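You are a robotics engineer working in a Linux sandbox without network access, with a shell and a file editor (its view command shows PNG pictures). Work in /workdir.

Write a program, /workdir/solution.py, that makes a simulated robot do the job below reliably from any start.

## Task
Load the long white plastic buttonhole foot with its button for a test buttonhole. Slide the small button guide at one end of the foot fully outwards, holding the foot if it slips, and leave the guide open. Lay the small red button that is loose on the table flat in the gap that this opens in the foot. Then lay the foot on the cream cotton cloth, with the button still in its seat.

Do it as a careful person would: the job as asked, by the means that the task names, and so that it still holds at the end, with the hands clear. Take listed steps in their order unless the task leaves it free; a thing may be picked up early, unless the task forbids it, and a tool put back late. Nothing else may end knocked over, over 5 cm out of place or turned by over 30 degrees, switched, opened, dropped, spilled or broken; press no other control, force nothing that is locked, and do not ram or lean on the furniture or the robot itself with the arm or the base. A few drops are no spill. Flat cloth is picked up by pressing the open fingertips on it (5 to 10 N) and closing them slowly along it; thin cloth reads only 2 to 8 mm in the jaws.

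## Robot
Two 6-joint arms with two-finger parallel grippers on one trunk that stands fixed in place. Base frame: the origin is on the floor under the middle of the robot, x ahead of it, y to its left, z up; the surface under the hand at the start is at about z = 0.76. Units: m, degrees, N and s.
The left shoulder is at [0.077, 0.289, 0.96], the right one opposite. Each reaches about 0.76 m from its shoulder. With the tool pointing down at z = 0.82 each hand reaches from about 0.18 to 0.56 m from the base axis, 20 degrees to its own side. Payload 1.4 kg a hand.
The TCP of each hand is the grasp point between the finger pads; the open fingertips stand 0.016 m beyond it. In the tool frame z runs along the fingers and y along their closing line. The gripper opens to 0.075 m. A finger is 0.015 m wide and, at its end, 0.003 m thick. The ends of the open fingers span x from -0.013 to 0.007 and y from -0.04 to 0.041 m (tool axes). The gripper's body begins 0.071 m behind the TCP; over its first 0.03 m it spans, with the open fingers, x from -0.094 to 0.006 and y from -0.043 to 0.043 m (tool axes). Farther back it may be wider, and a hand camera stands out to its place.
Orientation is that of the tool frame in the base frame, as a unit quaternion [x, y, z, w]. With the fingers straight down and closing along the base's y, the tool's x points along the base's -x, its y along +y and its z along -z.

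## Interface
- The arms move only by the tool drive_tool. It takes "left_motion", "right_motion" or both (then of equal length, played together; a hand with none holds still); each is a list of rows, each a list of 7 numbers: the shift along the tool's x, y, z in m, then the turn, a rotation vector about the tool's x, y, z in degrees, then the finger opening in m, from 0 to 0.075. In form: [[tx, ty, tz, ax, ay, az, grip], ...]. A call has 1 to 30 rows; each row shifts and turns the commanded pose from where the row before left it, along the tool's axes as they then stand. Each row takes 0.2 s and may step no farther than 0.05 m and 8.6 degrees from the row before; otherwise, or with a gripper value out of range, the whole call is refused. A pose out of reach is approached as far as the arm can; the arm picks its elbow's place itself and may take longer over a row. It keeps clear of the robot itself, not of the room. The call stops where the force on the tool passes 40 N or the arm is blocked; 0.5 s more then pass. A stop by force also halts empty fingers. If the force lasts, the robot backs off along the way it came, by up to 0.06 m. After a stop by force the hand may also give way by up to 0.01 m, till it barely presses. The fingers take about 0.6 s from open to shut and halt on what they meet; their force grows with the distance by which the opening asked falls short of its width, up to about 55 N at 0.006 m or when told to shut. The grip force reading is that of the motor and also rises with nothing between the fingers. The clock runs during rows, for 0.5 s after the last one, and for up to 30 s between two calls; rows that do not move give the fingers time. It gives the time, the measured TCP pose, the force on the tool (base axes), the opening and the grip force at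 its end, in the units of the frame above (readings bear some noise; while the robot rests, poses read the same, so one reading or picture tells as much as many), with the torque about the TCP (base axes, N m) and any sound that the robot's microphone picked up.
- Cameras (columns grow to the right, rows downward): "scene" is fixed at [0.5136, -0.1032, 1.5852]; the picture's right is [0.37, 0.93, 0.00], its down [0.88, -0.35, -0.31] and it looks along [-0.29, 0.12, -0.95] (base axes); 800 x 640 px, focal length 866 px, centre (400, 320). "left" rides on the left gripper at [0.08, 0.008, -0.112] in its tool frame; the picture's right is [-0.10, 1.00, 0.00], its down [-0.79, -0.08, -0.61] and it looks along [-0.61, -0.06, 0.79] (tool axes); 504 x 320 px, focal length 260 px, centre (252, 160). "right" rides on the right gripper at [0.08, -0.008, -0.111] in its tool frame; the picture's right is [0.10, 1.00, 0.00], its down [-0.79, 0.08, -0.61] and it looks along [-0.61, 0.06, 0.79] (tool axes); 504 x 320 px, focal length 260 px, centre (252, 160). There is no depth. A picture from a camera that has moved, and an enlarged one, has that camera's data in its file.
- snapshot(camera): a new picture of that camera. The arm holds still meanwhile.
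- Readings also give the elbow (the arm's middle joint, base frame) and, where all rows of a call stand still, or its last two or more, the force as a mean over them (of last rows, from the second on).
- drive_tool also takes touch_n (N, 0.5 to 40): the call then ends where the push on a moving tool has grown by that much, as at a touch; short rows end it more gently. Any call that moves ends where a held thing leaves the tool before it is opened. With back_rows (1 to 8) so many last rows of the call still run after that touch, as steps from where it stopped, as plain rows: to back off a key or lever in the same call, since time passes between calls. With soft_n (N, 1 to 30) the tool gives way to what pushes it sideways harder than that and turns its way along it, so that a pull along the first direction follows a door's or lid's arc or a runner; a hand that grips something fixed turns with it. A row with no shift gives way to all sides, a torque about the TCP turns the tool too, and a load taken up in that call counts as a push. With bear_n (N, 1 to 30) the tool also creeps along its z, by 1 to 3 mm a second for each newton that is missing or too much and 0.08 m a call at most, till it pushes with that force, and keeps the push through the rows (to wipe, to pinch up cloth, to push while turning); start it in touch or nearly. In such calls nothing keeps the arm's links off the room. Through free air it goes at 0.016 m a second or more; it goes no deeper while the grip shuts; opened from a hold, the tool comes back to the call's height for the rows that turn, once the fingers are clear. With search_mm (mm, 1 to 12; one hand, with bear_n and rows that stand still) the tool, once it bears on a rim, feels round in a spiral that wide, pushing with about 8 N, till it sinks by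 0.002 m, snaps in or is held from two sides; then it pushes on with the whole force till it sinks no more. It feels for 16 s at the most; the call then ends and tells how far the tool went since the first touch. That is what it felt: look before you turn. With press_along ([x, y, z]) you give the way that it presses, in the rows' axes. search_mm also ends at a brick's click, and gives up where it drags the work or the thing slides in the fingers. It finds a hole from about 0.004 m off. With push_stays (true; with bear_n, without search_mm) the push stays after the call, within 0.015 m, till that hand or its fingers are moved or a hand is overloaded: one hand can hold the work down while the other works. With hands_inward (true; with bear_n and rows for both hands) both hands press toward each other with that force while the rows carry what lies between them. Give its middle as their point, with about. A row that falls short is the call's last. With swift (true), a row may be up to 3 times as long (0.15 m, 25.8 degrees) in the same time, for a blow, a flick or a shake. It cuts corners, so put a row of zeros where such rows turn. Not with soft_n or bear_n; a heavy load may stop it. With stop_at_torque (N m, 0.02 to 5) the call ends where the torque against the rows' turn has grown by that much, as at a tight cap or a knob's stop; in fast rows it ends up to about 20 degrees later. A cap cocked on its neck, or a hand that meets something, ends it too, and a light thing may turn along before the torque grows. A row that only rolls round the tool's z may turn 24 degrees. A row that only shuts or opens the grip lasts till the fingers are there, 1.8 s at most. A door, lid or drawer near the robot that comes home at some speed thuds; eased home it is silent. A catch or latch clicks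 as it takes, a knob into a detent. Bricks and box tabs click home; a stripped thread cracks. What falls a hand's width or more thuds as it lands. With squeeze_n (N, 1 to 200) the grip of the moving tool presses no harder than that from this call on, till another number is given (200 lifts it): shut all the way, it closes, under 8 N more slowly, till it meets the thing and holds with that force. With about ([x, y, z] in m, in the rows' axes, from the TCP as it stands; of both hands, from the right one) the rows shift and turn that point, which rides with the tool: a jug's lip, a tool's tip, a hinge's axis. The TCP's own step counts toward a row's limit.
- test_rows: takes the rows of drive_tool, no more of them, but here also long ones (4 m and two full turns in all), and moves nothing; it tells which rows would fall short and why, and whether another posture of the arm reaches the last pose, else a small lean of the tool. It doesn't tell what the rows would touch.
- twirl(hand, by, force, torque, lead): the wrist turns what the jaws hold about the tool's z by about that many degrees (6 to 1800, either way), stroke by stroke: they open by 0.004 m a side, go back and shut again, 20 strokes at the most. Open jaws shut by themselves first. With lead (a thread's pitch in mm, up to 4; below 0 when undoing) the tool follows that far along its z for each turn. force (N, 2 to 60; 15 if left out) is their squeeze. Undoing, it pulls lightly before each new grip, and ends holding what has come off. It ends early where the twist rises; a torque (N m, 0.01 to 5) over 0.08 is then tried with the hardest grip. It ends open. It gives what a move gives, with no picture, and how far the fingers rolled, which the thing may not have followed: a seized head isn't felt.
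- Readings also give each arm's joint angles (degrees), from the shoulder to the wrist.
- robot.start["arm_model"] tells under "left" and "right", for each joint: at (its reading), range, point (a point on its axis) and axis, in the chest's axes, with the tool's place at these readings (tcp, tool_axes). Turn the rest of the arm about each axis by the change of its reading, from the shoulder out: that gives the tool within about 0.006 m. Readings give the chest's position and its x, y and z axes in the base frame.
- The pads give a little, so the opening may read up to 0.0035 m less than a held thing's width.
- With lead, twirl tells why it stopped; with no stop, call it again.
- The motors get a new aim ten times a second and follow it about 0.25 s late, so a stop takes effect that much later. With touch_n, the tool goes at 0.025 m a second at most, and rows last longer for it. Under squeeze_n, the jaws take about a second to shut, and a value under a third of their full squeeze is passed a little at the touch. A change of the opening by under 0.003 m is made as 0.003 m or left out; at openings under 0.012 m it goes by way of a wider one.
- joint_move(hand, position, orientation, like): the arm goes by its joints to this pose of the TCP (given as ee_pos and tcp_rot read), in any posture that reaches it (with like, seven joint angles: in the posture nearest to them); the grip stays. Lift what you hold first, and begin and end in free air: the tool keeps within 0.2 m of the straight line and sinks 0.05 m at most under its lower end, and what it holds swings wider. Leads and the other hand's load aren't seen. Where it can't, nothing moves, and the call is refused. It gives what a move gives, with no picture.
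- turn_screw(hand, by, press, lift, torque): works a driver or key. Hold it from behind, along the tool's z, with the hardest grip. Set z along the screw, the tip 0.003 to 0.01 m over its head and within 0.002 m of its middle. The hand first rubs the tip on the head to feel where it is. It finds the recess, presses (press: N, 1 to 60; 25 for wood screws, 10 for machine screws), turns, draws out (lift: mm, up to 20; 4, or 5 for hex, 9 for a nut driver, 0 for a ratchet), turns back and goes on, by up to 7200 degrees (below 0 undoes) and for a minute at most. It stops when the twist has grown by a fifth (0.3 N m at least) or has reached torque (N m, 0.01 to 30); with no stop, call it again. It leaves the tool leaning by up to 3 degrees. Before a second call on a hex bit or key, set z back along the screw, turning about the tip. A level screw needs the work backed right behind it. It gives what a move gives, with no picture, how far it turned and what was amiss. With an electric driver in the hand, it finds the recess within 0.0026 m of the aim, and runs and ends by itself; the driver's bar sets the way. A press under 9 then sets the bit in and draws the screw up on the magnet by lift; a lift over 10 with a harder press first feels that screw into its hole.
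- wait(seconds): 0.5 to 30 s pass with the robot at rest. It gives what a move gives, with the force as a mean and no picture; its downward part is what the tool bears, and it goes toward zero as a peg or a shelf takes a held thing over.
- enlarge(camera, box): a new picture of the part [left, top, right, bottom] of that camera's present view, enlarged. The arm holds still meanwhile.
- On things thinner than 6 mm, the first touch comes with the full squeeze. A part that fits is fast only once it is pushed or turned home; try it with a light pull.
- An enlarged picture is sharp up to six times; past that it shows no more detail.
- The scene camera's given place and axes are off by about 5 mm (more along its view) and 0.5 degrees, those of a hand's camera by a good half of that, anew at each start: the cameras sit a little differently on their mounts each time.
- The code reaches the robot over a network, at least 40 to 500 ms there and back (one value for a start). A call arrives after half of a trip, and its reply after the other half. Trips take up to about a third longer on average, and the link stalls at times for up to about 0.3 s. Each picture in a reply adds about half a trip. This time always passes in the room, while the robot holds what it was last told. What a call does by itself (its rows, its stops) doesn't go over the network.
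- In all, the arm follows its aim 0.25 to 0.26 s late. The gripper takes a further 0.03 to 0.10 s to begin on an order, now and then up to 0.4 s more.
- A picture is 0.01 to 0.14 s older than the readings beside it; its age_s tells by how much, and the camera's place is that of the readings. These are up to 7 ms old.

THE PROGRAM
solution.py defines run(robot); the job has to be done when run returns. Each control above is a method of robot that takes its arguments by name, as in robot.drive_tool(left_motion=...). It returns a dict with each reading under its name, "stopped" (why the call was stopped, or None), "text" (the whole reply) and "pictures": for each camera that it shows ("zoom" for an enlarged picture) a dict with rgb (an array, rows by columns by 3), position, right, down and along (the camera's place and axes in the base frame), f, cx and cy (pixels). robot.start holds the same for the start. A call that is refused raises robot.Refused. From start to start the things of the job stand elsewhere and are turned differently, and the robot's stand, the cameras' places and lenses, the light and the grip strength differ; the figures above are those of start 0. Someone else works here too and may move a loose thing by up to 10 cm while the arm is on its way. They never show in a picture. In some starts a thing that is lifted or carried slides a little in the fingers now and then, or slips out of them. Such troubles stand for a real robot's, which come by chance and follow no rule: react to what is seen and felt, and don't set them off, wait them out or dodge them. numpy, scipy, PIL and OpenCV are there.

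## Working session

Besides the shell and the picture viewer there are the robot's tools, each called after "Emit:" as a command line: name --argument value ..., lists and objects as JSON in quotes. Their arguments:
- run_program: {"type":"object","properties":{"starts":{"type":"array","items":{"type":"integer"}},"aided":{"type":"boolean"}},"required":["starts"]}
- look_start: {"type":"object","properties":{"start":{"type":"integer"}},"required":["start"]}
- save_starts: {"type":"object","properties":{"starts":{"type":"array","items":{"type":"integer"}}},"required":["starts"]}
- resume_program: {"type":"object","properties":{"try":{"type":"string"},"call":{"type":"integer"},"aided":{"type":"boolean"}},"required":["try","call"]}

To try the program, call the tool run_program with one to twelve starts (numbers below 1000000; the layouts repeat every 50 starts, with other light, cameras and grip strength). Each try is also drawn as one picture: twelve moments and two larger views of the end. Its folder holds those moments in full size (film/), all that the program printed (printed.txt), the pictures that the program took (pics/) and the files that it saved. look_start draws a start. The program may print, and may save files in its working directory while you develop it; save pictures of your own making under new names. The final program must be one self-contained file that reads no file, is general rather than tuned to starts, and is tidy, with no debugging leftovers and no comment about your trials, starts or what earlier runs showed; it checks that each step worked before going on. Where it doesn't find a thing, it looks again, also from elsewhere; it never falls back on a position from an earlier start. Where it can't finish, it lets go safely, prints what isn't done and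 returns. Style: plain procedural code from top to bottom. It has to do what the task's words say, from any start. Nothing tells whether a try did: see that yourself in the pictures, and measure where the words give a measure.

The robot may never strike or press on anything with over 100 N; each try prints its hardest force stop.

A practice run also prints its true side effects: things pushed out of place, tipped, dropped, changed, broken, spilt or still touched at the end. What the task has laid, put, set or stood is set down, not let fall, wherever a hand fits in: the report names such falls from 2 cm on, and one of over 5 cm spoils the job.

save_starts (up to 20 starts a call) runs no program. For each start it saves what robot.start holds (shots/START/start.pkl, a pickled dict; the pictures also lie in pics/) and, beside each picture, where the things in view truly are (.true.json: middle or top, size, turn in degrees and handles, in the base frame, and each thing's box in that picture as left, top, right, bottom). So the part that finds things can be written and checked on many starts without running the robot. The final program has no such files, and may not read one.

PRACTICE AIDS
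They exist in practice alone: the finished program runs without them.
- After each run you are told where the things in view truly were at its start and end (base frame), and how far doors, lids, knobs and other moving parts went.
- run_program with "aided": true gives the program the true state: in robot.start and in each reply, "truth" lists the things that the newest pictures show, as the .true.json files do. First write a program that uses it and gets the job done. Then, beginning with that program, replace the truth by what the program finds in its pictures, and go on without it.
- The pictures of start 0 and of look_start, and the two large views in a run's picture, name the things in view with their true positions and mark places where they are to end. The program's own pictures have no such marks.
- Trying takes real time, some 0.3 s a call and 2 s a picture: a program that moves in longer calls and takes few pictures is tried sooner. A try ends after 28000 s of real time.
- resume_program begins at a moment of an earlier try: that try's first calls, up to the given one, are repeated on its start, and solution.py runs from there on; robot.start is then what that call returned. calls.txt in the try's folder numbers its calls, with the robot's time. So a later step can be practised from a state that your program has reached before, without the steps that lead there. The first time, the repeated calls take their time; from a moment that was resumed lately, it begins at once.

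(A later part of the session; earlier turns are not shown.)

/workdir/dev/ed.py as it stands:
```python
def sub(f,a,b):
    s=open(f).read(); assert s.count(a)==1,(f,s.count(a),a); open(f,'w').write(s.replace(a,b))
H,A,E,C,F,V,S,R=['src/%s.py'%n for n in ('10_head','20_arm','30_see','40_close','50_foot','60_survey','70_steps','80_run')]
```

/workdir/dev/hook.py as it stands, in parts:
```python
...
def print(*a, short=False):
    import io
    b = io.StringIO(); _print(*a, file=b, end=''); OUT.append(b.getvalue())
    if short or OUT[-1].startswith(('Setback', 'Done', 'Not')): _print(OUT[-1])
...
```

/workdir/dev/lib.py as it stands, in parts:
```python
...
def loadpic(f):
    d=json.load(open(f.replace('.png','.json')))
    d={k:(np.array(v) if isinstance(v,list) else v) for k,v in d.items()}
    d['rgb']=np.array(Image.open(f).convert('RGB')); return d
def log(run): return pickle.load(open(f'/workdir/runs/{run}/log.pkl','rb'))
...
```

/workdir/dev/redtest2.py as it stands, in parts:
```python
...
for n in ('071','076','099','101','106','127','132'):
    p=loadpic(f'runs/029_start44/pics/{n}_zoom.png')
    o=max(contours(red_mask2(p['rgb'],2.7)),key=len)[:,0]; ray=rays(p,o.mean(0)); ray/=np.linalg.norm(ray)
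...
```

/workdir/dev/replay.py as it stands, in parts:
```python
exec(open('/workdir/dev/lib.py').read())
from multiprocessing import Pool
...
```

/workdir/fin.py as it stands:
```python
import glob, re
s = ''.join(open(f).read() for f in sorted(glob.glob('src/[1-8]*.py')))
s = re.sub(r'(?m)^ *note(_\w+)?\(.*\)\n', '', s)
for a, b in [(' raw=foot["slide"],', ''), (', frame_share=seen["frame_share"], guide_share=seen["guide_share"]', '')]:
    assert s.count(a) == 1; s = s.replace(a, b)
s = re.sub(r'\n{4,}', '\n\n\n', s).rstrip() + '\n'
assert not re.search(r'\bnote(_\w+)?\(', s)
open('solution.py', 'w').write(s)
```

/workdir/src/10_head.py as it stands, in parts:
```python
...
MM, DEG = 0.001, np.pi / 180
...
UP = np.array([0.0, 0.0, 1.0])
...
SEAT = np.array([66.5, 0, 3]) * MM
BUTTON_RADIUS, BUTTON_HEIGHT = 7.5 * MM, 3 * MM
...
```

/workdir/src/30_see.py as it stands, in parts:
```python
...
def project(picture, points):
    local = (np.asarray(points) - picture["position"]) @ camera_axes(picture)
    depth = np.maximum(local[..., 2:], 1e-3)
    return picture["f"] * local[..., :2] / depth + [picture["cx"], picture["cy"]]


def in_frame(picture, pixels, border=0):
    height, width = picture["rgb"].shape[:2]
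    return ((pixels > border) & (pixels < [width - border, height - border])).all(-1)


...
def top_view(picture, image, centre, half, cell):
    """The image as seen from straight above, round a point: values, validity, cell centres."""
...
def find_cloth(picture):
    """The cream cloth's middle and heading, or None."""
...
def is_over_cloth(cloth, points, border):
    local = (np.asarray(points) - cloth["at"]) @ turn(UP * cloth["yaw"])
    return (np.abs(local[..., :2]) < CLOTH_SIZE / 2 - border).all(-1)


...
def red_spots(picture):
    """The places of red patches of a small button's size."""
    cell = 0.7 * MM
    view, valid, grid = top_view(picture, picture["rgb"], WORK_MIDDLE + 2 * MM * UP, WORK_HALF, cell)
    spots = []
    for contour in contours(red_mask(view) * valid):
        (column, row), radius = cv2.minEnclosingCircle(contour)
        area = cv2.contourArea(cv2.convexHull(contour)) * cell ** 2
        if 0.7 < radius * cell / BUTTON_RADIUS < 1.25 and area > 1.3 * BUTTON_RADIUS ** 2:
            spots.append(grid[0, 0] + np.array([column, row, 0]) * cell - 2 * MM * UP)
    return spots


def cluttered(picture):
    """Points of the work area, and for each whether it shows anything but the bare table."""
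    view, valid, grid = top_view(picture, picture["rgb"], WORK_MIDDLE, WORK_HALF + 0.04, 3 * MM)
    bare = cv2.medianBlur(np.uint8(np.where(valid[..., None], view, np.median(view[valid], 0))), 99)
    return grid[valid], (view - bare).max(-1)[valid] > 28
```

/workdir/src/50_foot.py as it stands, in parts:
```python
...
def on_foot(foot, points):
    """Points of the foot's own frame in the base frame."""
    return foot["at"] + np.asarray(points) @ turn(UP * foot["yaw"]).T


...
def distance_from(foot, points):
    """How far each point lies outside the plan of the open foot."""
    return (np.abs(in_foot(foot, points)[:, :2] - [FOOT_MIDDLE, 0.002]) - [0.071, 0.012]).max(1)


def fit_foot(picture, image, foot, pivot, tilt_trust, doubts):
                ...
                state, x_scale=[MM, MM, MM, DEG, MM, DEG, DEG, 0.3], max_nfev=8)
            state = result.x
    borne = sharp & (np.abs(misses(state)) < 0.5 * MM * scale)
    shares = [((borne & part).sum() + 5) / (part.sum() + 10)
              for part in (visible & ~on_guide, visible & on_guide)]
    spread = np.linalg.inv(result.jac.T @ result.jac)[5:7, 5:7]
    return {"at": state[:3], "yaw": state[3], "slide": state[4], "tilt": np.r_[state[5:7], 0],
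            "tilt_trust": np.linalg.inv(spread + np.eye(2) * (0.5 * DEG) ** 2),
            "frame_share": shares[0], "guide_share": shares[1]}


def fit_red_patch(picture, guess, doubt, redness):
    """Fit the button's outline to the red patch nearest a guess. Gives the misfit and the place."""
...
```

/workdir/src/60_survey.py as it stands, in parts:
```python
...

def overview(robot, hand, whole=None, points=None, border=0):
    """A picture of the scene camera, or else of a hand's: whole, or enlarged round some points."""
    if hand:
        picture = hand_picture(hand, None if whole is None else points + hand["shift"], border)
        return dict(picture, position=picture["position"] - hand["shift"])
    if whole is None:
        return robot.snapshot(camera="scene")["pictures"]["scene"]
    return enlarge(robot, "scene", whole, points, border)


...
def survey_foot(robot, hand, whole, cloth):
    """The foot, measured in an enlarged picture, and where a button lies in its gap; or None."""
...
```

```bash
cd /workdir && python3 - <<'E'
exec(open('dev/ed.py').read())
sub(E,'if 0.7 < radius * cell / BUTTON_RADIUS < 1.25 and','if 0.7 < radius * cell / BUTTON_RADIUS < 1.45 and')
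E
cat > dev/margins.py <<'E'
exec(open('/workdir/dev/lib.py').read())
from multiprocessing import Pool
cv2.setNumThreads(1)
def one(d):
    fs=sorted(glob.glob(d+'/pics/*.png')); sc=[f for f in fs if f.endswith('scene.png')][1:]
    out={'run':d.split('/')[-1]}
    class Rb:
        def __init__(s,f): s.z=[]; 
    def zooms(f):
        i=fs.index(f)+1; z=[]
        while i<len(fs) and fs[i].endswith('zoom.png'): z.append(loadpic(fs[i])); i+=1
        return z
    res=[]
    for f in (sc[0],sc[-1]):
        whole=loadpic(f); zs=zooms(f); cloth=find_cloth(whole)
        def ov(robot,hand,whole=None,points=None,border=0):
            pts=np.array(points); 
            return min(zs,key=lambda z:np.linalg.norm(project(z,pts.mean(0))-[400,320])/z['f']*866+50*abs(np.log(z['f']/866/np.clip(1/((np.ptp(project(whole,pts),axis=0)+2*border)/[800,640]).max().clip(1e-3),1,6))))
        globals()['overview']=ov
        foot=survey_foot(None,None,whole,cloth)
        res+= [cloth['score'] if cloth else 0, foot['frame_share'] if foot else 0, foot['guide_share'] if foot else 0, foot['raw']*1000 if foot else -99]
        if f==sc[0] and foot:
            points, clutter = cluttered(whole)
            clutter &= ~is_over_cloth(cloth, points, -0.012) & (distance_from(foot, points) > 5 * MM)
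            sp=sorted(red_spots(whole), key=lambda spot: np.linalg.norm(spot - foot["at"]))
            cl=[clutter[np.abs(np.linalg.norm(points - place, axis=1) - 0.024) < 0.012].mean() for place in sp]
            k=int(np.argmin([s[0] for s in sp])); z=zs[-1]
            view, _, _ = top_view(z, z["rgb"], sp[k] + 2 * MM * UP, 4.5 * MM, 0.5 * MM); r,_,b=np.median(view,axis=(0,1))
            others=[(round(c,2),np.round(s[:2]-cloth['at'][:2],3).tolist()) for i,(c,s) in enumerate(zip(cl,sp)) if i!=k and c<0.45]
            res+=[cl[k],b/r,min(fit_red_patch(z,sp[k],3*MM,q)[0] for q in (1.7,2.2,2.7))]
        elif foot:
            z=zs[-1]; res+=[min(fit_red_patch(z,on_foot(foot,SEAT),0.5*MM,q)[0] for q in (1.7,2.2,2.7))]
    return out['run'],res,others
runs=sorted(glob.glob('/workdir/runs/02[4-9]*'))
with Pool(4) as P: R=P.map(one,runs)
A=np.array([r[1] for r in R if len(r[1])==12]); print(len(R),len(A))
np.set_printoptions(precision=3)
for n,c in zip('cloth0 frame0 guide0 slide0 clutter blue/red misfit0 cloth1 frame1 guide1 slide1 misfit1'.split(),A.T): print(n,np.percentile(c,[0,5,50,95,100]))
for r in R:
    if r[2] or len(r[1])!=12: print(r)
E
time python3 dev/margins.py
```

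```text
51 51
cloth0 [0.875 0.882 0.906 0.927 0.934]
frame0 [0.921 0.958 0.99  0.991 0.992]
guide0 [0.841 0.886 0.95  0.954 0.955]
slide0 [-0.789 -0.529 -0.16   0.071  0.136]
clutter [0. 0. 0. 0. 0.]
blue/red [nan nan nan nan nan]
misfit0 [nan nan nan nan nan]
cloth1 [0.844 0.856 0.874 0.892 0.895]
frame1 [0.714 0.972 0.989 0.991 0.992]
guide1 [0.873 0.932 0.956 0.963 0.963]
slide1 [14.75  15.221 15.712 16.046 16.118]
misfit1 [0.011 0.015 0.028 0.041 0.049]
('024_start309', [np.float32(0.8884196), np.float64(0.9913793103448276), np.float64(0.8773584905660378), np.float64(-0.017586329915733685), np.float64(0.0), np.float32(nan), inf, np.float32(0.85927767), np.float64(0.991304347826087), np.float64(0.9590163934426229), np.float64(16.11849907505536), np.float64(0.033583611732154975)], [(np.float64(0.0), [0.048, -0.096])])
('024_start321', [np.float32(0.880206), np.float64(0.9914821124361158), np.float64(0.9528301886792453), np.float64(-0.1987176652299812), np.float64(0.0), np.float32(nan), inf, np.float32(0.8710919), np.float64(0.9732142857142857), np.float64(0.9621212121212122), np.float64(15.719493765365026), np.float64(0.03052829179983986)], [(np.float64(0.0), [0.045, -0.097])])
('025_start326', [np.float32(0.9130796), np.float64(0.9914236706689536), np.float64(0.9259259259259259), np.float64(0.06438095965299266), np.float64(0.0), np.float32(nan), inf, np.float32(0.87345815), np.float64(0.9914821124361158), np.float64(0.9302325581395349), np.float64(15.819407716171508), np.float64(0.02740487518959434)], [(np.float64(0.0), [0.046, -0.097])])
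('025_start329', [np.float32(0.889644), np.float64(0.9891891891891892), np.float64(0.9519230769230769), np.float64(-0.028334705404678827), np.float64(0.0), np.float32(nan), inf, np.float32(0.86256474), np.float64(0.9890310786106032), np.float64(0.9590163934426229), np.float64(15.258329053110838), np.float64(0.03992999779278663)], [(np.float64(0.01), [0.047, -0.098])])
('025_start336', [np.float32(0.91029465), np.float64(0.9913941480206541), np.float64(0.9351851851851852), np.float64(-0.22501887509267915), np.float64(0.0), np.float32(nan), inf, np.float32(0.8748997), np.float64(0.9896193771626297), np.float64(0.9534883720930233), np.float64(15.547380447167745), np.float64(0.024345510981760195)], [(np.float64(0.07), [-0.066, 0.25]), (np.float64(0.0), [0.047, -0.096])])
('025_start337', [np.float32(0.8959241), np.float64(0.9896551724137931), np.float64(0.9532710280373832), np.float64(-0.05300749847511909), np.float64(0.0), np.float32(nan), inf, np.float32(0.865448), np.float64(0.9861830742659758), np.float64(0.952755905511811), np.float64(15.920048504108397), np.float64(0.010645905733187785)], [(np.float64(0.07), [-0.066, 0.255])])
('025_start366', [np.float32(0.895124), np.float64(0.9876106194690265), np.float64(0.9439252336448598), np.float64(-0.028916032834786245), np.float64(0.0), np.float32(nan), inf, np.float32(0.8575131), np.float64(0.9913344887348353), np.float64(0.9453125), np.float64(15.842765174857641), np.float64(0.012470453285555362)], [(np.float64(0.0), [0.047, -0.097])])
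('026_start407', [np.float32(0.90328187), np.float64(0.9897610921501706), np.float64(0.9411764705882353), np.float64(-0.18311478054871844), np.float64(0.0), np.float32(nan), inf, np.float32(0.86454093), np.float64(0.9877622377622378), np.float64(0.9555555555555556), np.float64(15.992679344628444), np.float64(0.02275806790377832)], [(np.float64(0.0), [0.045, -0.098])])
('027_start407', [np.float32(0.90317565), np.float64(0.9897610921501706), np.float64(0.9411764705882353), np.float64(-0.18352720268387798), np.float64(0.0), np.float32(nan), inf, np.float32(0.8667466), np.float64(0.9895104895104895), np.float64(0.9626865671641791), np.float64(15.866580497155214), np.float64(0.0200725751649047)], [(np.float64(0.0), [0.045, -0.098])])
('028_start513', [np.float32(0.8983946), np.float64(0.9896373056994818), np.float64(0.9532710280373832), np.float64(-0.16659766974919374), np.float64(0.0), np.float32(nan), inf, np.float32(0.8618371), np.float64(0.9784560143626571), np.float64(0.9586776859504132), np.float64(15.43070340226286), np.float64(0.028002429563581434)], [(np.float64(0.0), [0.045, -0.099])])
('028_start516', [np.float32(0.9147431), np.float64(0.9910873440285205), np.float64(0.9532710280373832), np.float64(-0.13656520077057496), np.float64(0.0), np.float32(nan), inf, np.float32(0.88571966), np.float64(0.9913194444444444), np.float64(0.9555555555555556), np.float64(15.705103746692465), np.float64(0.014098780145619995)], [(np.float64(0.0), [0.046, -0.097])])
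('028_start536', [np.float32(0.9048007), np.float64(0.9861830742659758), np.float64(0.9504950495049505), np.float64(-0.16413934419553666), np.float64(0.0), np.float32(nan), inf, np.float32(0.8758292), np.float64(0.9872495446265938), np.float64(0.9596774193548387), np.float64(15.700873355936215), np.float64(0.03300415051375434)], [(np.float64(0.07), [-0.066, 0.254])])
('029_start43', [np.float32(0.93437946), np.float64(0.9910394265232975), np.float64(0.9545454545454546), np.float64(-0.10918212890522563), np.float64(0.0), np.float32(nan), inf, np.float32(0.8947085), np.float64(0.9797794117647058), np.float64(0.9552238805970149), np.float64(16.006073307654894), np.float64(0.036192171686698596)], [(np.float64(0.0), [0.044, -0.096])])
('029_start44', [np.float32(0.8813512), np.float64(0.9895287958115183), np.float64(0.9514563106796117), np.float64(0.05455507191797136), np.float64(0.0), np.float32(nan), inf, np.float32(0.8444276), np.float64(0.9708029197080292), np.float64(0.9369369369369369), np.float64(15.289123693054409), np.float64(0.02847441895728868)], [(np.float64(0.0), [0.045, -0.098]), (np.float64(0.08), [-0.063, 0.255])])
('029_start48', [np.float32(0.9004476), np.float64(0.9913644214162349), np.float64(0.9509803921568627), np.float64(-0.24295292517792985), np.float64(0.0), np.float32(nan), inf, np.float32(0.86115813), np.float64(0.9802867383512545), np.float64(0.9583333333333334), np.float64(15.897210542727677), np.float64(0.027346055610828347)], [(np.float64(0.02), [0.044, -0.099])])
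('029_start49', [np.float32(0.90357316), np.float64(0.9484902309058615), np.float64(0.9532710280373832), np.float64(-0.039657819354998645), np.float64(0.0), np.float32(nan), inf, np.float32(0.88396496), np.float64(0.9910233393177738), np.float64(0.9618320610687023), np.float64(16.00669562881603), np.float64(0.02202689088849638)], [(np.float64(0.01), [0.044, -0.098])])/workdir/dev/margins.py:30: RuntimeWarning: invalid value encountered in scalar divide
  res+=[cl[k],b/r,min(fit_red_patch(z,sp[k],3*MM,q)[0] for q in (1.7,2.2,2.7))]
/workdir/dev/margins.py:30: RuntimeWarning: invalid value encountered in scalar divide
  res+=[cl[k],b/r,min(fit_red_patch(z,sp[k],3*MM,q)[0] for q in (1.7,2.2,2.7))]
/workdir/dev/margins.py:30: RuntimeWarning: invalid value encountered in scalar divide
  res+=[cl[k],b/r,min(fit_red_patch(z,sp[k],3*MM,q)[0] for q in (1.7,2.2,2.7))]
/workdir/dev/margins.py:30: RuntimeWarning: invalid value encountered in scalar divide
  res+=[cl[k],b/r,min(fit_red_patch(z,sp[k],3*MM,q)[0] for q in (1.7,2.2,2.7))]
numpy/lib/_function_base_impl.py:4671: RuntimeWarning: invalid value encountered in subtract
  diff_b_a = subtract(b, a)

real	5m46.738s
user	10m51.500s
sys	0m1.634s
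```

```bash
cd /workdir && cat > dev/pink.py <<'E'
exec(open('/workdir/dev/lib.py').read())
from multiprocessing import Pool
cv2.setNumThreads(1)
def col(z,pl):
    view, valid, _ = top_view(z, z["rgb"], pl + 2 * MM * UP, 4.5 * MM, 0.5 * MM)
    return np.median(view,axis=(0,1)) if valid.all() else None
def one(d):
    fs=sorted(glob.glob(d+'/pics/*.png')); sc=[f for f in fs if f.endswith('scene.png')][1]
    whole=loadpic(sc); cloth=find_cloth(whole); sp=red_spots(whole); red=min(sp,key=lambda s:s[0])
    # the pink button beside the cloth
    c=cloth['at']+[0.046,-0.097,0]; view,valid,grid=top_view(whole,whole['rgb'],c+2*MM*UP,0.02,0.5*MM)
    m=(view[...,0]>1.25*view[...,1])&(view[...,0]>view[...,0].max()*0.6); pink=grid[m].mean(0)-2*MM*UP
    R,P=[],[]
    first=fs.index(sc)
    for i,f in enumerate(fs):
        if not f.endswith('zoom.png'): continue
        z=loadpic(f)
        if z['rgb'].shape[1]!=800: continue
        if first<i<=first+4 and z['f']>5000 and np.linalg.norm(project(z,red)-[400,320])<60: R.append((*col(z,red),min(fit_red_patch(z,red,3*MM,q)[0] for q in (1.7,2.2,2.7))))
        k=col(z,pink)
        if k is not None and in_frame(z,project(z,pink),60): P.append((*k,min(fit_red_patch(z,pink,3*MM,q)[0] for q in (1.7,2.2,2.7))))
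    return R,P
runs=sorted(glob.glob('/workdir/runs/02[4-9]*'))
with Pool(3) as P: X=P.map(one,runs)
np.set_printoptions(precision=3)
for k,n in enumerate(('red','pink')):
    A=np.array(sum((x[k] for x in X),[])); q=[0,5,50,95,100]
    print(n,len(A),'b/r',np.percentile(A[:,2]/A[:,0],q),'g/r',np.percentile(A[:,1]/A[:,0],q),'misfit',np.percentile(A[:,3].clip(0,9),q))
E
time python3 dev/pink.py
```

```text
/workdir/dev/pink.py:12: RuntimeWarning: Mean of empty slice.
  m=(view[...,0]>1.25*view[...,1])&(view[...,0]>view[...,0].max()*0.6); pink=grid[m].mean(0)-2*MM*UP
numpy/_core/_methods.py:136: RuntimeWarning: invalid value encountered in divide
  ret = um.true_divide(
/workdir/dev/pink.py:12: RuntimeWarning: Mean of empty slice.
  m=(view[...,0]>1.25*view[...,1])&(view[...,0]>view[...,0].max()*0.6); pink=grid[m].mean(0)-2*MM*UP
numpy/_core/_methods.py:136: RuntimeWarning: invalid value encountered in divide
  ret = um.true_divide(
multiprocessing.pool.RemoteTraceback: 
"""
Traceback (most recent call last):
  File "/workdir/dev/pink.py", line 20, in one
    k=col(z,pink)
  File "/workdir/dev/pink.py", line 5, in col
    view, valid, _ = top_view(z, z["rgb"], pl + 2 * MM * UP, 4.5 * MM, 0.5 * MM)
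                     ~~~~~~~~^^^^^^^^^^^^^^^^^^^^^^^^^^^^^^^^^^^^^^^^^^^^^^^^^^^
  File "<string>", line 345, in top_view
cv2.error: OpenCV(4.12.0) /io/opencv/modules/imgproc/src/smooth.dispatch.cpp:293: error: (-215:Assertion failed) ksize.width > 0 && ksize.width % 2 == 1 && ksize.height > 0 && ksize.height % 2 == 1 in function 'createGaussianKernels'

"""

The above exception was the direct cause of the following exception:

Traceback (most recent call last):
  File "/workdir/dev/pink.py", line 24, in <module>
    with Pool(3) as P: X=P.map(one,runs)
                         ~~~~~^^^^^^^^^^
cv2.error: OpenCV(4.12.0) /io/opencv/modules/imgproc/src/smooth.dispatch.cpp:293: error: (-215:Assertion failed) ksize.width > 0 && ksize.width % 2 == 1 && ksize.height > 0 && ksize.height % 2 == 1 in function 'createGaussianKernels'


real	0m39.225s
user	1m14.064s
sys	0m1.284s
```

```bash
cd /workdir && sed -i 's/&(view\[...,0\]>view\[...,0\].max()\*0.6); pink=grid\[m\].mean(0)-2\*MM\*UP/\&(view[...,0]>view[...,0].max()*0.6)\n    if m.sum()<300: return [],[]\n    pink=grid[m].mean(0)-2*MM*UP/' dev/pink.py && time python3 dev/pink.py
```

```text
red 26 b/r [0.259 0.268 0.318 0.353 0.415] g/r [0.262 0.291 0.33  0.373 0.421] misfit [0.005 0.005 0.009 0.014 0.015]
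pink 164 b/r [0.56  0.585 0.653 0.731 0.837] g/r [0.491 0.503 0.542 0.658 0.719] misfit [0.008 0.016 0.124 9.    9.   ]
real	0m45.498s
user	1m23.954s
sys	0m1.199s
```

```bash
cd /workdir && python3 fin.py && python3 -c "
s=open('solution.py').read(); print(max(map(len,s.split('\n'))), len(s.split('\n')))
import solution" && diff dev/solution_029.py solution.py
```

```text
103 1346
439c439
< def red_mask(rgb):
---
> def red_mask(rgb, redness=1.7):
442c442,443
<     return np.uint8((red > 1.7 * green + 8) & (blue < 1.25 * green + 10) & (green < 1.35 * blue + 8))
---
>     return np.uint8((red > redness * green + 8)
>                     & (blue < 1.25 * green + 10) & (green < 1.35 * blue + 8))
457c458
<         if 0.7 < radius * cell / BUTTON_RADIUS < 1.25 and area > 1.3 * BUTTON_RADIUS ** 2:
---
>         if 0.7 < radius * cell / BUTTON_RADIUS < 1.45 and area > 1.3 * BUTTON_RADIUS ** 2:
665,670c666,668
< def fit_button(picture, guess, doubt):
<     """Fit the button's outline to the red patch nearest a guess of its underside's middle.
< 
<     Its height is off by doubt. Gives its place, or None if there is no such patch.
<     """
<     outlines = [contour[:, 0] + 0.5 for contour in contours(red_mask(picture["rgb"]))]
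---
> def fit_red_patch(picture, guess, doubt, redness):
>     """Fit the button's outline to the red patch nearest a guess. Gives the misfit and the place."""
>     outlines = [contour[:, 0] + 0.5 for contour in contours(red_mask(picture["rgb"], redness))]
674c672
<         return None
---
>         return np.inf, None
688c686,696
<     return state[:3] if np.percentile(np.abs(misses(state)), 70) + abs(state[3]) / 3 < 0.1 else None
---
>     return np.percentile(np.abs(misses(state)), 70) + abs(state[3]) / 3, state[:3]
> 
> 
> def fit_button(picture, guess, doubt):
>     """The middle of the button's underside, near a guess whose height is off by doubt; or None.
> 
>     The button may tint the table beside it, so stricter measures of red are tried as well.
>     """
>     fits = [fit_red_patch(picture, guess, doubt, redness) for redness in (1.7, 2.2, 2.7)]
>     misfit, place = min(fits, key=lambda fit: fit[0])
>     return place if misfit < 0.1 else None
```

Emit:
run_program --starts '[44]'

```text
start 44: the program ran to its end; ended at 204 s after 144 calls; force stops 0; side effects: none; picture: runs/030_start44/film.png
truly, at the start (base frame, m): button guide plate middle [0.324, 0.044, 0.763], slid to 0.012 (shut 0.012, open 0.028); small button middle [0.43, 0.183, 0.761], turned 27.0 degrees; button seat top [0.314, 0.042, 0.763], turned 108.0 degrees; white buttonhole foot middle [0.376, 0.061, 0.764], turned 108.0 degrees; cotton sample piece middle [0.52, 0.032, 0.76], its own corners [[0.441, 0.097, 0.761], [0.447, -0.031, 0.76], [0.594, -0.03, 0.761], [0.588, 0.097, 0.76]], 100% lying open; lint brush middle [0.449, 0.308, 0.763], turned -78.0 degrees; cloth offcut middle [0.489, 0.217, 0.761], its own corners [[0.448, 0.243, 0.76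], [0.48, 0.18, 0.76], [0.529, 0.192, 0.76], [0.497, 0.255, 0.76]], 100% lying open; thimble middle [0.53, 0.315, 0.771], turned -90.0 degrees; small button middle [0.46, -0.072, 0.761], turned -27.0 degrees; buttonhole foot carriage middle [0.4, 0.071, 0.762], slid to -0.0 (shut 0.0, open 0.034); zigzag presser foot middle [0.514, -0.165, 0.763], turned -90.0 degrees; tailors chalk middle [0.569, 0.172, 0.763], turned -64.0 degrees; spare bobbin middle [0.525, -0.225, 0.766], turned -52.0 degrees; large button middle [0.565, -0.065, 0.761], turned -77.0 degrees; large button middle [0.644, 0.251, 0.765], turned -55.0 degrees; small button middle [0.641, 0.215, 0.765], turned -11.0 degrees
truly, at the end (base frame, m): button guide plate middle [0.562, 0.072, 0.764], slid to 0.028 (shut 0.012, open 0.028); small button middle [0.559, 0.068, 0.765], turned -101.0 degrees; button seat top [0.558, 0.067, 0.764], turned -49.0 degrees; white buttonhole foot middle [0.507, 0.026, 0.765], turned -49.0 degrees; cotton sample piece middle [0.519, 0.031, 0.76], its own corners [[0.441, 0.096, 0.761], [0.446, -0.032, 0.76], [0.593, -0.03, 0.761], [0.587, 0.097, 0.76]], 100% lying open; lint brush middle [0.449, 0.308, 0.763], turned -78.0 degrees; thimble middle [0.53, 0.315, 0.771], turned -90.0 degrees; cloth offcut middle [0.489, 0.217, 0.761], its own corners [[0.448, 0.243, 0.76], [0.48, 0.18, 0.76], [0.529, 0.192, 0.76], [0.497, 0.255, 0.76]], 100% lying open; spare bobbin middle [0.525, -0.225, 0.766], turned -52.0 degrees; zigzag presser foot middle [0.514, -0.165, 0.763], turned -90.0 degrees; sewing machine middle [0.642, -0.37, 0.937], turned -90.0 degrees; creased cotton piece middle [0.528, 0.581, 0.773], its own corners [[0.423, 0.713, 0.774], [0.417, 0.47, 0.783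], [0.617, 0.456, 0.774], [0.627, 0.699, 0.773]], 100% lying open; pressing board middle [0.525, 0.585, 0.766], turned -90.0 degrees; accessory tray middle [0.621, -0.246, 0.812], slid to 0.0 (shut 0.0, open 0.1); small button middle [0.46, -0.072, 0.761], turned -27.0 degrees; tailors chalk middle [0.569, 0.172, 0.763], turned -64.0 degrees
truly, parts that move: button guide plate slides from 12 (shut) to 28 (open) mm: 12 at the start, 12 to 28 on the way, 28 at the end; buttonhole foot carriage slides from 0 (shut) to 34 (open) mm: -0 at the start, -0.1 to -0 on the way, 0 at the end; accessory tray slides from 0 (shut) to 100 (open) mm: 0 at the start, 0 to 0 on the way, 0 at the end
Done.
```

Emit:
run_program --starts '[601,607,612,618,624,629,633,639,640,643,647,664]'

```text
start 601: the program ran to its end; ended at 235 s after 137 calls; force stops 0; side effects: none; picture: runs/031_start601/film.png
truly, at the start (base frame, m): button guide plate middle [0.409, -0.024, 0.763], slid to 0.012 (shut 0.012, open 0.028); small button middle [0.364, 0.129, 0.761], turned -89.0 degrees; button seat top [0.414, -0.032, 0.763], turned -144.0 degrees; white buttonhole foot middle [0.377, 0.022, 0.764], turned -144.0 degrees; cotton sample piece middle [0.52, -0.018, 0.76], its own corners [[0.441, 0.047, 0.761], [0.447, -0.081, 0.76], [0.594, -0.08, 0.761], [0.588, 0.047, 0.76]], 100% lying open; buttonhole foot carriage middle [0.36, 0.041, 0.762], slid to -0.0 (shut 0.0, open 0.034); cloth offcut middle [0.489, 0.167, 0.761], its own corners [[0.448, 0.193, 0.76], [0.48, 0.13, 0.76], [0.529, 0.142, 0.76], [0.497, 0.205, 0.76]], 100% lying open; lint brush middle [0.449, 0.258, 0.763], turned -78.0 degrees; tailors chalk middle [0.569, 0.122, 0.763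], turned -64.0 degrees; thimble middle [0.53, 0.265, 0.771], turned -90.0 degrees; small button middle [0.46, -0.122, 0.761], turned -27.0 degrees; small button middle [0.641, 0.165, 0.765], turned -11.0 degrees; large button middle [0.644, 0.201, 0.765], turned -55.0 degrees; zigzag presser foot middle [0.514, -0.215, 0.763], turned -90.0 degrees; small button middle [0.661, 0.194, 0.765], turned -51.0 degrees; large button middle [0.664, 0.212, 0.765], turned -31.0 degrees
truly, at the end (base frame, m): button guide plate middle [0.568, -0.044, 0.764], slid to 0.0279 (shut 0.012, open 0.028); small button middle [0.564, -0.043, 0.765], turned -93.0 degrees; button seat top [0.563, -0.042, 0.764], turned -120.0 degrees; white buttonhole foot middle [0.507, -0.008, 0.765], turned -120.0 degrees; cotton sample piece middle [0.52, -0.018, 0.76], its own corners [[0.441, 0.047, 0.761], [0.447, -0.081, 0.76], [0.594, -0.08, 0.761], [0.588, 0.047, 0.76]], 100% lying open; lint brush middle [0.449, 0.258, 0.763], turned -78.0 degrees; spare bobbin middle [0.525, -0.275, 0.766], turned -52.0 degrees; thimble middle [0.53, 0.265, 0.771], turned -90.0 degrees; pressing board middle [0.525, 0.535, 0.766], turned -90.0 degrees; zigzag presser foot middle [0.514, -0.215, 0.763], turned -90.0 degrees; cloth offcut middle [0.489, 0.167, 0.761], its own corners [[0.448, 0.193, 0.76], [0.48, 0.13, 0.76], [0.529, 0.142, 0.76], [0.497, 0.205, 0.76]], 100% lying open; small button middle [0.46, -0.122, 0.761], turned -27.0 degrees; accessory tray middle [0.621, -0.296, 0.812], slid to 0.0 (shut 0.0, open 0.1); sewing machine middle [0.642, -0.42, 0.937], turned -90.0 degrees; tailors chalk middle [0.569, 0.122, 0.763], turned -64.0 degrees; large button middle [0.565, -0.115, 0.761],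 turned -77.0 degrees
truly, parts that move: button guide plate slides from 12 (shut) to 28 (open) mm: 12 at the start, 12 to 28 on the way, 27.9 at the end; buttonhole foot carriage slides from 0 (shut) to 34 (open) mm: -0 at the start, -0 to 0.1 on the way, -0 at the end; accessory tray slides from 0 (shut) to 100 (open) mm: 0 at the start, 0 to 0 on the way, 0 at the end; presser foot lever turns from 0 (shut) to 55 (open) degrees: 0.8 at the start, 0.8 to 0.8 on the way, 0.8 at the end
Done.

start 607: the program ran to its end; ended at 202 s after 144 calls; force stops 0; side effects: none; picture: runs/031_start607/film.png
truly, at the start (base frame, m): button guide plate middle [0.402, -0.075, 0.763], slid to 0.012 (shut 0.012, open 0.028); small button middle [0.478, 0.045, 0.761], turned 86.0 degrees; button seat top [0.405, -0.085, 0.763], turned -162.0 degrees; white buttonhole foot middle [0.386, -0.023, 0.764], turned -162.0 degrees; cotton sample piece middle [0.57, -0.068, 0.76], its own corners [[0.491, -0.003, 0.761], [0.497, -0.131, 0.76], [0.644, -0.13, 0.761], [0.638, -0.003, 0.76]], 100% lying open; buttonhole foot carriage middle [0.376, 0.001, 0.762], slid to -0.0 (shut 0.0, open 0.034); cloth offcut middle [0.539, 0.117, 0.761], its own corners [[0.498, 0.143, 0.76], [0.53, 0.08, 0.76], [0.579, 0.092, 0.76], [0.547, 0.155, 0.76]], 100% lying open; lint brush middle [0.499, 0.208, 0.763], turned -78.0 degrees; small button middle [0.51, -0.172, 0.761], turned -27.0 degrees; thimble middle [0.58, 0.215, 0.771], turned -90.0 degrees; tailors chalk middle [0.619, 0.072, 0.763], turned -64.0 degrees; zigzag presser foot middle [0.564, -0.265, 0.763], turned -90.0 degrees; small button middle [0.691, 0.115, 0.765], turned -11.0 degrees; large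 button middle [0.615, -0.165, 0.761], turned -77.0 degrees; spare bobbin middle [0.575, -0.325, 0.766], turned -52.0 degrees; large button middle [0.694, 0.151, 0.765], turned -55.0 degrees
truly, at the end (base frame, m): button guide plate middle [0.526, -0.102, 0.764], slid to 0.0278 (shut 0.012, open 0.028); small button middle [0.53, -0.099, 0.765], turned -86.0 degrees; button seat top [0.53, -0.098, 0.764], turned 131.0 degrees; white buttonhole foot middle [0.581, -0.057, 0.765], turned 131.0 degrees; cotton sample piece middle [0.57, -0.068, 0.76], its own corners [[0.491, -0.003, 0.761], [0.497, -0.131, 0.76], [0.644, -0.13, 0.761], [0.638, -0.002, 0.76]], 100% lying open; lint brush middle [0.499, 0.208, 0.763], turned -78.0 degrees; creased cotton piece middle [0.578, 0.481, 0.773], its own corners [[0.473, 0.613, 0.774], [0.467, 0.37, 0.783], [0.667, 0.356, 0.774], [0.677, 0.599, 0.773]], 100% lying open; zigzag presser foot middle [0.564, -0.265, 0.763], turned -90.0 degrees; small button middle [0.51, -0.172, 0.761], turned -27.0 degrees; pressing board middle [0.575, 0.485, 0.766], turned -90.0 degrees; thimble middle [0.58, 0.215, 0.771], turned -90.0 degrees; cloth offcut middle [0.539, 0.117, 0.761], its own corners [[0.498, 0.143, 0.76], [0.53, 0.08, 0.76], [0.579, 0.092, 0.76], [0.547, 0.155, 0.76]], 100% lying open; accessory tray middle [0.671, -0.346, 0.812], slid to 0.0 (shut 0.0, open 0.1); large button middle [0.615, -0.165, 0.761], turned -77.0 degrees; sewing machine middle [0.692, -0.47, 0.937], turned -90.0 degrees
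truly, parts that move: button guide plate slides from 12 (shut) to 28 (open) mm: 12 at the start, 12 to 28 on the way, 27.8 at the end; buttonhole foot carriage slides from 0 (shut) to 34 (open) mm: -0 at the start, -0.1 to -0 on the way, 0 at the end; presser foot lever turns from 0 (shut) to 55 (open) degrees: 0.8 at the start, 0.8 to 0.8 on the way, 0.8 at the end; accessory tray slides from 0 (shut) to 100 (open) mm: 0 at the start, 0 to 0 on the way, 0 at the end
Done.

start 612: the program ran to its end; ended at 217 s after 142 calls; force stops 0; side effects: none; picture: runs/031_start612/film.png
truly, at the start (base frame, m): button guide plate middle [0.378, 0.112, 0.763], slid to 0.012 (shut 0.012, open 0.028); small button middle [0.484, 0.166, 0.761], turned -119.0 degrees; button seat top [0.379, 0.122, 0.763], turned -1.0 degrees; white buttonhole foot middle [0.376, 0.056, 0.764], turned -1.0 degrees; cotton sample piece middle [0.57, 0.032, 0.76], its own corners [[0.491, 0.097, 0.761], [0.497, -0.031, 0.76], [0.644, -0.03, 0.761], [0.638, 0.097, 0.76]], 100% lying open; buttonhole foot carriage middle [0.377, 0.031, 0.762], slid to -0.0 (shut 0.0, open 0.034); small button middle [0.51, -0.072, 0.761], turned -27.0 degrees; zigzag presser foot middle [0.564, -0.165, 0.763], turned -90.0 degrees; lint brush middle [0.499, 0.308, 0.763], turned -78.0 degrees; spare bobbin middle [0.575, -0.225, 0.766], turned -52.0 degrees; large button middle [0.615, -0.065, 0.761], turned -77.0 degrees; cloth offcut middle [0.539, 0.217, 0.761], its own corners [[0.498, 0.243, 0.76], [0.53, 0.18, 0.76], [0.579, 0.192, 0.76], [0.547, 0.255, 0.76]], 100% lying open; thimble middle [0.58, 0.315, 0.771], turned -90.0 degrees; tailors chalk middle [0.619, 0.172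, 0.763], turned -64.0 degrees; accessory tray middle [0.671, -0.246, 0.812], slid to 0.0 (shut 0.0, open 0.1); bobbin cover latch middle [0.669, -0.271, 0.847], slid to -0.0 (shut 0.0, open 0.003)
truly, at the end (base frame, m): button guide plate middle [0.523, 0.068, 0.764], slid to 0.028 (shut 0.012, open 0.028); small button middle [0.528, 0.067, 0.765], turned -170.0 degrees; button seat top [0.528, 0.065, 0.764], turned 53.0 degrees; white buttonhole foot middle [0.579, 0.024, 0.765], turned 53.0 degrees; cotton sample piece middle [0.569, 0.032, 0.76], its own corners [[0.491, 0.097, 0.761], [0.497, -0.031, 0.76], [0.644, -0.03, 0.761], [0.638, 0.097, 0.76]], 100% lying open; lint brush middle [0.499, 0.308, 0.763], turned -78.0 degrees; thimble middle [0.58, 0.315, 0.771], turned -90.0 degrees; cloth offcut middle [0.539, 0.217, 0.761], its own corners [[0.498, 0.243, 0.76], [0.53, 0.18, 0.76], [0.579, 0.192, 0.76], [0.547, 0.255, 0.76]], 100% lying open; spare bobbin middle [0.575, -0.225, 0.766], turned -52.0 degrees; pressing board middle [0.575, 0.585, 0.766], turned -90.0 degrees; zigzag presser foot middle [0.564, -0.165, 0.763], turned -90.0 degrees; sewing machine middle [0.692, -0.37, 0.937], turned -90.0 degrees; small button middle [0.51, -0.072, 0.761], turned -27.0 degrees; accessory tray middle [0.671, -0.246, 0.812], slid to 0.0 (shut 0.0, open 0.1); tailors chalk middle [0.619, 0.172, 0.763], turned -64.0 degrees
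truly, parts that move: button guide plate slides from 12 (shut) to 28 (open) mm: 12 at the start, 12 to 28 on the way, 28 at the end; buttonhole foot carriage slides from 0 (shut) to 34 (open) mm: -0 at the start, -0.1 to -0 on the way, 0 at the end; accessory tray slides from 0 (shut) to 100 (open) mm: 0 at the start, 0 to 0 on the way, 0 at the end; bobbin cover latch slides from 0 (shut) to 3 (open) mm: -0 at the start, -0 to -0 on the way, -0 at the end
Done.

start 618: the program ran to its end; ended at 252 s after 144 calls; force stops 0; side effects: none; picture: runs/031_start618/film.png
truly, at the start (base frame, m): button guide plate middle [0.308, 0.02, 0.763], slid to 0.012 (shut 0.012, open 0.028); small button middle [0.413, 0.074, 0.761], turned -134.0 degrees; button seat top [0.304, 0.029, 0.763], turned 32.0 degrees; white buttonhole foot middle [0.337, -0.027, 0.764], turned 32.0 degrees; cotton sample piece middle [0.52, -0.018, 0.76], its own corners [[0.441, 0.047, 0.761], [0.447, -0.081, 0.76], [0.594, -0.08, 0.761], [0.588, 0.047, 0.76]], 100% lying open; lint brush middle [0.449, 0.258, 0.763], turned -78.0 degrees; cloth offcut middle [0.489, 0.167, 0.761], its own corners [[0.448, 0.193, 0.76], [0.48, 0.13, 0.76], [0.529, 0.142, 0.76], [0.497, 0.205, 0.76]], 100% lying open; buttonhole foot carriage middle [0.352, -0.048, 0.762], slid to -0.0 (shut 0.0, open 0.034); thimble middle [0.53, 0.265, 0.771], turned -90.0 degrees; tailors chalk middle [0.569, 0.122, 0.763], turned -64.0 degrees; small button middle [0.46, -0.122, 0.761], turned -27.0 degrees; small button middle [0.641, 0.165, 0.765], turned -11.0 degrees; large button middle [0.644, 0.201, 0.765], turned -55.0 degrees; small button middle [0.661, 0.194, 0.765], turned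 -51.0 degrees; large button middle [0.664, 0.212, 0.765], turned -31.0 degrees; small button middle [0.663, 0.231, 0.765], turned -25.0 degrees
truly, at the end (base frame, m): button guide plate middle [0.469, 0.014, 0.764], slid to 0.028 (shut 0.012, open 0.028); small button middle [0.474, 0.012, 0.765], turned -132.0 degrees; button seat top [0.475, 0.012, 0.764], turned 61.0 degrees; white buttonhole foot middle [0.531, -0.022, 0.765], turned 61.0 degrees; cotton sample piece middle [0.523, -0.019, 0.76], its own corners [[0.445, 0.046, 0.761], [0.451, -0.082, 0.76], [0.598, -0.08, 0.761], [0.592, 0.047, 0.76]], 100% lying open; lint brush middle [0.449, 0.258, 0.763], turned -78.0 degrees; start and stop key middle [0.587, -0.325, 0.946], slid to -0.0 (shut 0.0, open 0.003); thread tension dial middle [0.584, -0.387, 1.008], turned to 0.0 degrees (shut -50.0, open 50.0); reverse key middle [0.587, -0.325, 0.972], slid to -0.0 (shut 0.0, open 0.003); spare bobbin middle [0.525, -0.275, 0.766], turned -52.0 degrees; thimble middle [0.53, 0.265, 0.771], turned -90.0 degrees; zigzag presser foot middle [0.514, -0.215, 0.763], turned -90.0 degrees; creased cotton piece middle [0.528, 0.531, 0.773], its own corners [[0.423, 0.663, 0.774], [0.417, 0.42, 0.783], [0.617, 0.406, 0.774], [0.627, 0.649, 0.773]], 100% lying open; pressing board middle [0.525, 0.535, 0.766], turned -90.0 degrees; small button middle [0.46, -0.122, 0.761], turned -27.0 degrees; cloth offcut middle [0.489, 0.167, 0.761], its own corners [[0.448, 0.193, 0.76], [0.48, 0.13, 0.76], [0.529, 0.142, 0.76], [0.497, 0.205, 0.76]], 100% lying open
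truly, parts that move: button guide plate slides from 12 (shut) to 28 (open) mm: 12 at the start, 12 to 28 on the way, 28 at the end; buttonhole foot carriage slides from 0 (shut) to 34 (open) mm: -0 at the start, -0.1 to 0.1 on the way, 0 at the end; reverse key slides from 0 (shut) to 3 (open) mm: -0 at the start, -0 to -0 on the way, -0 at the end; start and stop key slides from 0 (shut) to 3 (open) mm: -0 at the start, -0 to -0 on the way, -0 at the end; thread tension dial turns from -50 (shut) to 50 (open) degrees: 0 at the start, 0 to 0 on the way, 0 at the end; bobbin cover latch slides from 0 (shut) to 3 (open) mm: -0 at the start, -0 to -0 on the way, -0 at the end; accessory tray slides from 0 (shut) to 100 (open) mm: 0 at the start, 0 to 0 on the way, 0 at the end
Setback: the foot is no longer where it was
Done.

start 624: the program ran to its end; ended at 221 s after 152 calls; force stops 0; side effects: none; picture: runs/031_start624/film.png
truly, at the start (base frame, m): button guide plate middle [0.43, 0.011, 0.764], slid to 0.012 (shut 0.012, open 0.028); small button middle [0.434, 0.085, 0.761], turned 155.0 degrees; button seat top [0.44, 0.007, 0.763], turned -109.0 degrees; white buttonhole foot middle [0.379, 0.031, 0.765], turned -109.0 degrees; cotton sample piece middle [0.52, -0.018, 0.76], its own corners [[0.441, 0.047, 0.761], [0.447, -0.081, 0.76], [0.594, -0.08, 0.761], [0.588, 0.047, 0.76]], 100% lying open; small button middle [0.46, -0.122, 0.761], turned -27.0 degrees; buttonhole foot carriage middle [0.354, 0.038, 0.762], slid to -0.0 (shut 0.0, open 0.034); zigzag presser foot middle [0.514, -0.215, 0.763], turned -90.0 degrees; large button middle [0.565, -0.115, 0.761], turned -77.0 degrees; spare bobbin middle [0.525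, -0.275, 0.766], turned -52.0 degrees; start and stop key middle [0.587, -0.325, 0.946], slid to -0.0 (shut 0.0, open 0.003); cloth offcut middle [0.489, 0.167, 0.761], its own corners [[0.448, 0.193, 0.76], [0.48, 0.13, 0.76], [0.529, 0.142, 0.76], [0.497, 0.205, 0.76]], 100% lying open; lint brush middle [0.449, 0.258, 0.763], turned -78.0 degrees; accessory tray middle [0.621, -0.296, 0.812], slid to 0.0 (shut 0.0, open 0.1); thimble middle [0.53, 0.265, 0.771], turned -90.0 degrees; tailors chalk middle [0.569, 0.122, 0.763], turned -64.0 degrees
truly, at the end (base frame, m): button guide plate middle [0.563, -0.054, 0.764], slid to 0.028 (shut 0.012, open 0.028); small button middle [0.559, -0.053, 0.765], turned 153.0 degrees; button seat top [0.558, -0.051, 0.764], turned -128.0 degrees; white buttonhole foot middle [0.508, -0.009, 0.765], turned -128.0 degrees; cotton sample piece middle [0.519, -0.018, 0.76], its own corners [[0.441, 0.046, 0.761], [0.446, -0.081, 0.76], [0.593, -0.08, 0.761], [0.588, 0.048, 0.76]], 100% lying open; lint brush middle [0.449, 0.258, 0.763], turned -78.0 degrees; spare bobbin middle [0.525, -0.275, 0.766], turned -52.0 degrees; thimble middle [0.53, 0.265, 0.771], turned -90.0 degrees; creased cotton piece middle [0.528, 0.531, 0.773], its own corners [[0.423, 0.663, 0.774], [0.417, 0.42, 0.783], [0.617, 0.406, 0.774], [0.627, 0.649, 0.773]], 100% lying open; pressing board middle [0.525, 0.535, 0.766], turned -90.0 degrees; zigzag presser foot middle [0.514, -0.215, 0.763], turned -90.0 degrees; cloth offcut middle [0.489, 0.167, 0.761], its own corners [[0.448, 0.193, 0.76], [0.48, 0.13, 0.76], [0.529, 0.142, 0.76], [0.497, 0.205, 0.76]], 100% lying open; bobbin cover middle [0.623, -0.351, 0.847], turned -90.0 degrees; small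 button middle [0.46, -0.122, 0.761], turned -27.0 degrees; sewing machine middle [0.642, -0.42, 0.937], turned -90.0 degrees; accessory tray middle [0.621, -0.296, 0.812], slid to 0.0 (shut 0.0, open 0.1)
truly, parts that move: button guide plate slides from 12 (shut) to 28 (open) mm: 12 at the start, 12 to 28 on the way, 28 at the end; buttonhole foot carriage slides from 0 (shut) to 34 (open) mm: -0 at the start, -0.1 to 0.1 on the way, -0 at the end; start and stop key slides from 0 (shut) to 3 (open) mm: -0 at the start, -0 to -0 on the way, -0 at the end; accessory tray slides from 0 (shut) to 100 (open) mm: 0 at the start, 0 to 0 on the way, 0 at the end
Done.

start 629: the program ran to its end; ended at 258 s after 203 calls; force stops 0; side effects: none; picture: runs/031_start629/film.png
truly, at the start (base frame, m): button guide plate middle [0.319, 0.039, 0.763], slid to 0.012 (shut 0.012, open 0.028); small button middle [0.373, 0.038, 0.761], turned 41.0 degrees; button seat top [0.317, 0.05, 0.763], turned 13.0 degrees; white buttonhole foot middle [0.33, -0.015, 0.764], turned 13.0 degrees; cotton sample piece middle [0.52, -0.068, 0.76], its own corners [[0.441, -0.003, 0.761], [0.447, -0.131, 0.76], [0.594, -0.13, 0.761], [0.588, -0.003, 0.76]], 100% lying open; lint brush middle [0.449, 0.208, 0.763], turned -78.0 degrees; cloth offcut middle [0.489, 0.117, 0.761], its own corners [[0.448, 0.143, 0.76], [0.48, 0.08, 0.76], [0.529, 0.092, 0.76], [0.497, 0.155, 0.76]], 100% lying open; thimble middle [0.53, 0.215, 0.771], turned -90.0 degrees; buttonhole foot carriage middle [0.338, -0.039, 0.762], slid to -0.0 (shut 0.0, open 0.034); tailors chalk middle [0.569, 0.072, 0.763], turned -64.0 degrees; large button middle [0.644, 0.151, 0.765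], turned -55.0 degrees; small button middle [0.46, -0.172, 0.761], turned -27.0 degrees; small button middle [0.661, 0.144, 0.765], turned -51.0 degrees; large button middle [0.659, 0.199, 0.765], turned -22.0 degrees; large button middle [0.664, 0.162, 0.765], turned -31.0 degrees; small button middle [0.663, 0.181, 0.765], turned -25.0 degrees
truly, at the end (base frame, m): button guide plate middle [0.48, -0.029, 0.764], slid to 0.028 (shut 0.012, open 0.028); small button middle [0.48, -0.03, 0.765], turned 81.0 degrees; button seat top [0.485, -0.032, 0.764], turned 48.0 degrees; white buttonhole foot middle [0.532, -0.078, 0.765], turned 48.0 degrees; cotton sample piece middle [0.52, -0.068, 0.76], its own corners [[0.442, -0.003, 0.761], [0.447, -0.13, 0.76], [0.594, -0.13, 0.761], [0.589, -0.003, 0.76]], 100% lying open; lint brush middle [0.449, 0.208, 0.763], turned -78.0 degrees; spare bobbin middle [0.525, -0.325, 0.766], turned -52.0 degrees; zigzag presser foot middle [0.514, -0.265, 0.763], turned -90.0 degrees; creased cotton piece middle [0.528, 0.481, 0.773], its own corners [[0.423, 0.613, 0.774], [0.417, 0.37, 0.783], [0.617, 0.356, 0.774], [0.627, 0.599, 0.773]], 100% lying open; pressing board middle [0.525, 0.485, 0.766], turned -90.0 degrees; small button middle [0.46, -0.172, 0.761], turned -27.0 degrees; thimble middle [0.53, 0.215, 0.771], turned -90.0 degrees; bobbin cover latch middle [0.619, -0.371, 0.847], slid to -0.0 (shut 0.0, open 0.003); bobbin cover middle [0.623, -0.401, 0.847], turned -90.0 degrees; accessory tray middle [0.621, -0.346, 0.812], slid to 0.0 (shut 0.0, open 0.1); cloth offcut middle [0.489, 0.117, 0.761], its own corners [[0.448, 0.143, 0.76], [0.48, 0.08, 0.76], [0.529, 0.092, 0.76], [0.497, 0.155, 0.76]], 100%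 lying open
truly, parts that move: button guide plate slides from 12 (shut) to 28 (open) mm: 12 at the start, 12 to 28 on the way, 28 at the end; buttonhole foot carriage slides from 0 (shut) to 34 (open) mm: -0 at the start, -0 to 0.1 on the way, 0 at the end; start and stop key slides from 0 (shut) to 3 (open) mm: -0 at the start, -0 to -0 on the way, -0 at the end; accessory tray slides from 0 (shut) to 100 (open) mm: 0 at the start, 0 to 0 on the way, 0 at the end; bobbin cover latch slides from 0 (shut) to 3 (open) mm: -0 at the start, -0 to -0 on the way, -0 at the end
Done.

start 633: the program ran to its end; ended at 250 s after 155 calls; force stops 0; side effects: none; picture: runs/031_start633/film.png
truly, at the start (base frame, m): button guide plate middle [0.379, -0.058, 0.763], slid to 0.012 (shut 0.012, open 0.028); small button middle [0.436, 0.046, 0.761], turned 158.0 degrees; button seat top [0.389, -0.059, 0.763], turned -91.0 degrees; white buttonhole foot middle [0.324, -0.056, 0.764], turned -91.0 degrees; cotton sample piece middle [0.52, -0.068, 0.76], its own corners [[0.441, -0.003, 0.761], [0.447, -0.131, 0.76], [0.594, -0.13, 0.761], [0.588, -0.003, 0.76]], 100% lying open; buttonhole foot carriage middle [0.298, -0.057, 0.762], slid to -0.0 (shut 0.0, open 0.034); cloth offcut middle [0.489, 0.117, 0.761], its own corners [[0.448, 0.143, 0.76], [0.48, 0.08, 0.76], [0.529, 0.092, 0.76], [0.497, 0.155, 0.76]], 100% lying open; lint brush middle [0.449, 0.208, 0.763], turned -78.0 degrees; small button middle [0.46, -0.172, 0.761], turned -27.0 degrees; thimble middle [0.53, 0.215, 0.771], turned -90.0 degrees; tailors chalk middle [0.569, 0.072, 0.763], turned -64.0 degrees; zigzag presser foot middle [0.514, -0.265, 0.763], turned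 -90.0 degrees; large button middle [0.565, -0.165, 0.761], turned -77.0 degrees; small button middle [0.641, 0.115, 0.765], turned -11.0 degrees; spare bobbin middle [0.525, -0.325, 0.766], turned -52.0 degrees; large button middle [0.644, 0.151, 0.765], turned -55.0 degrees
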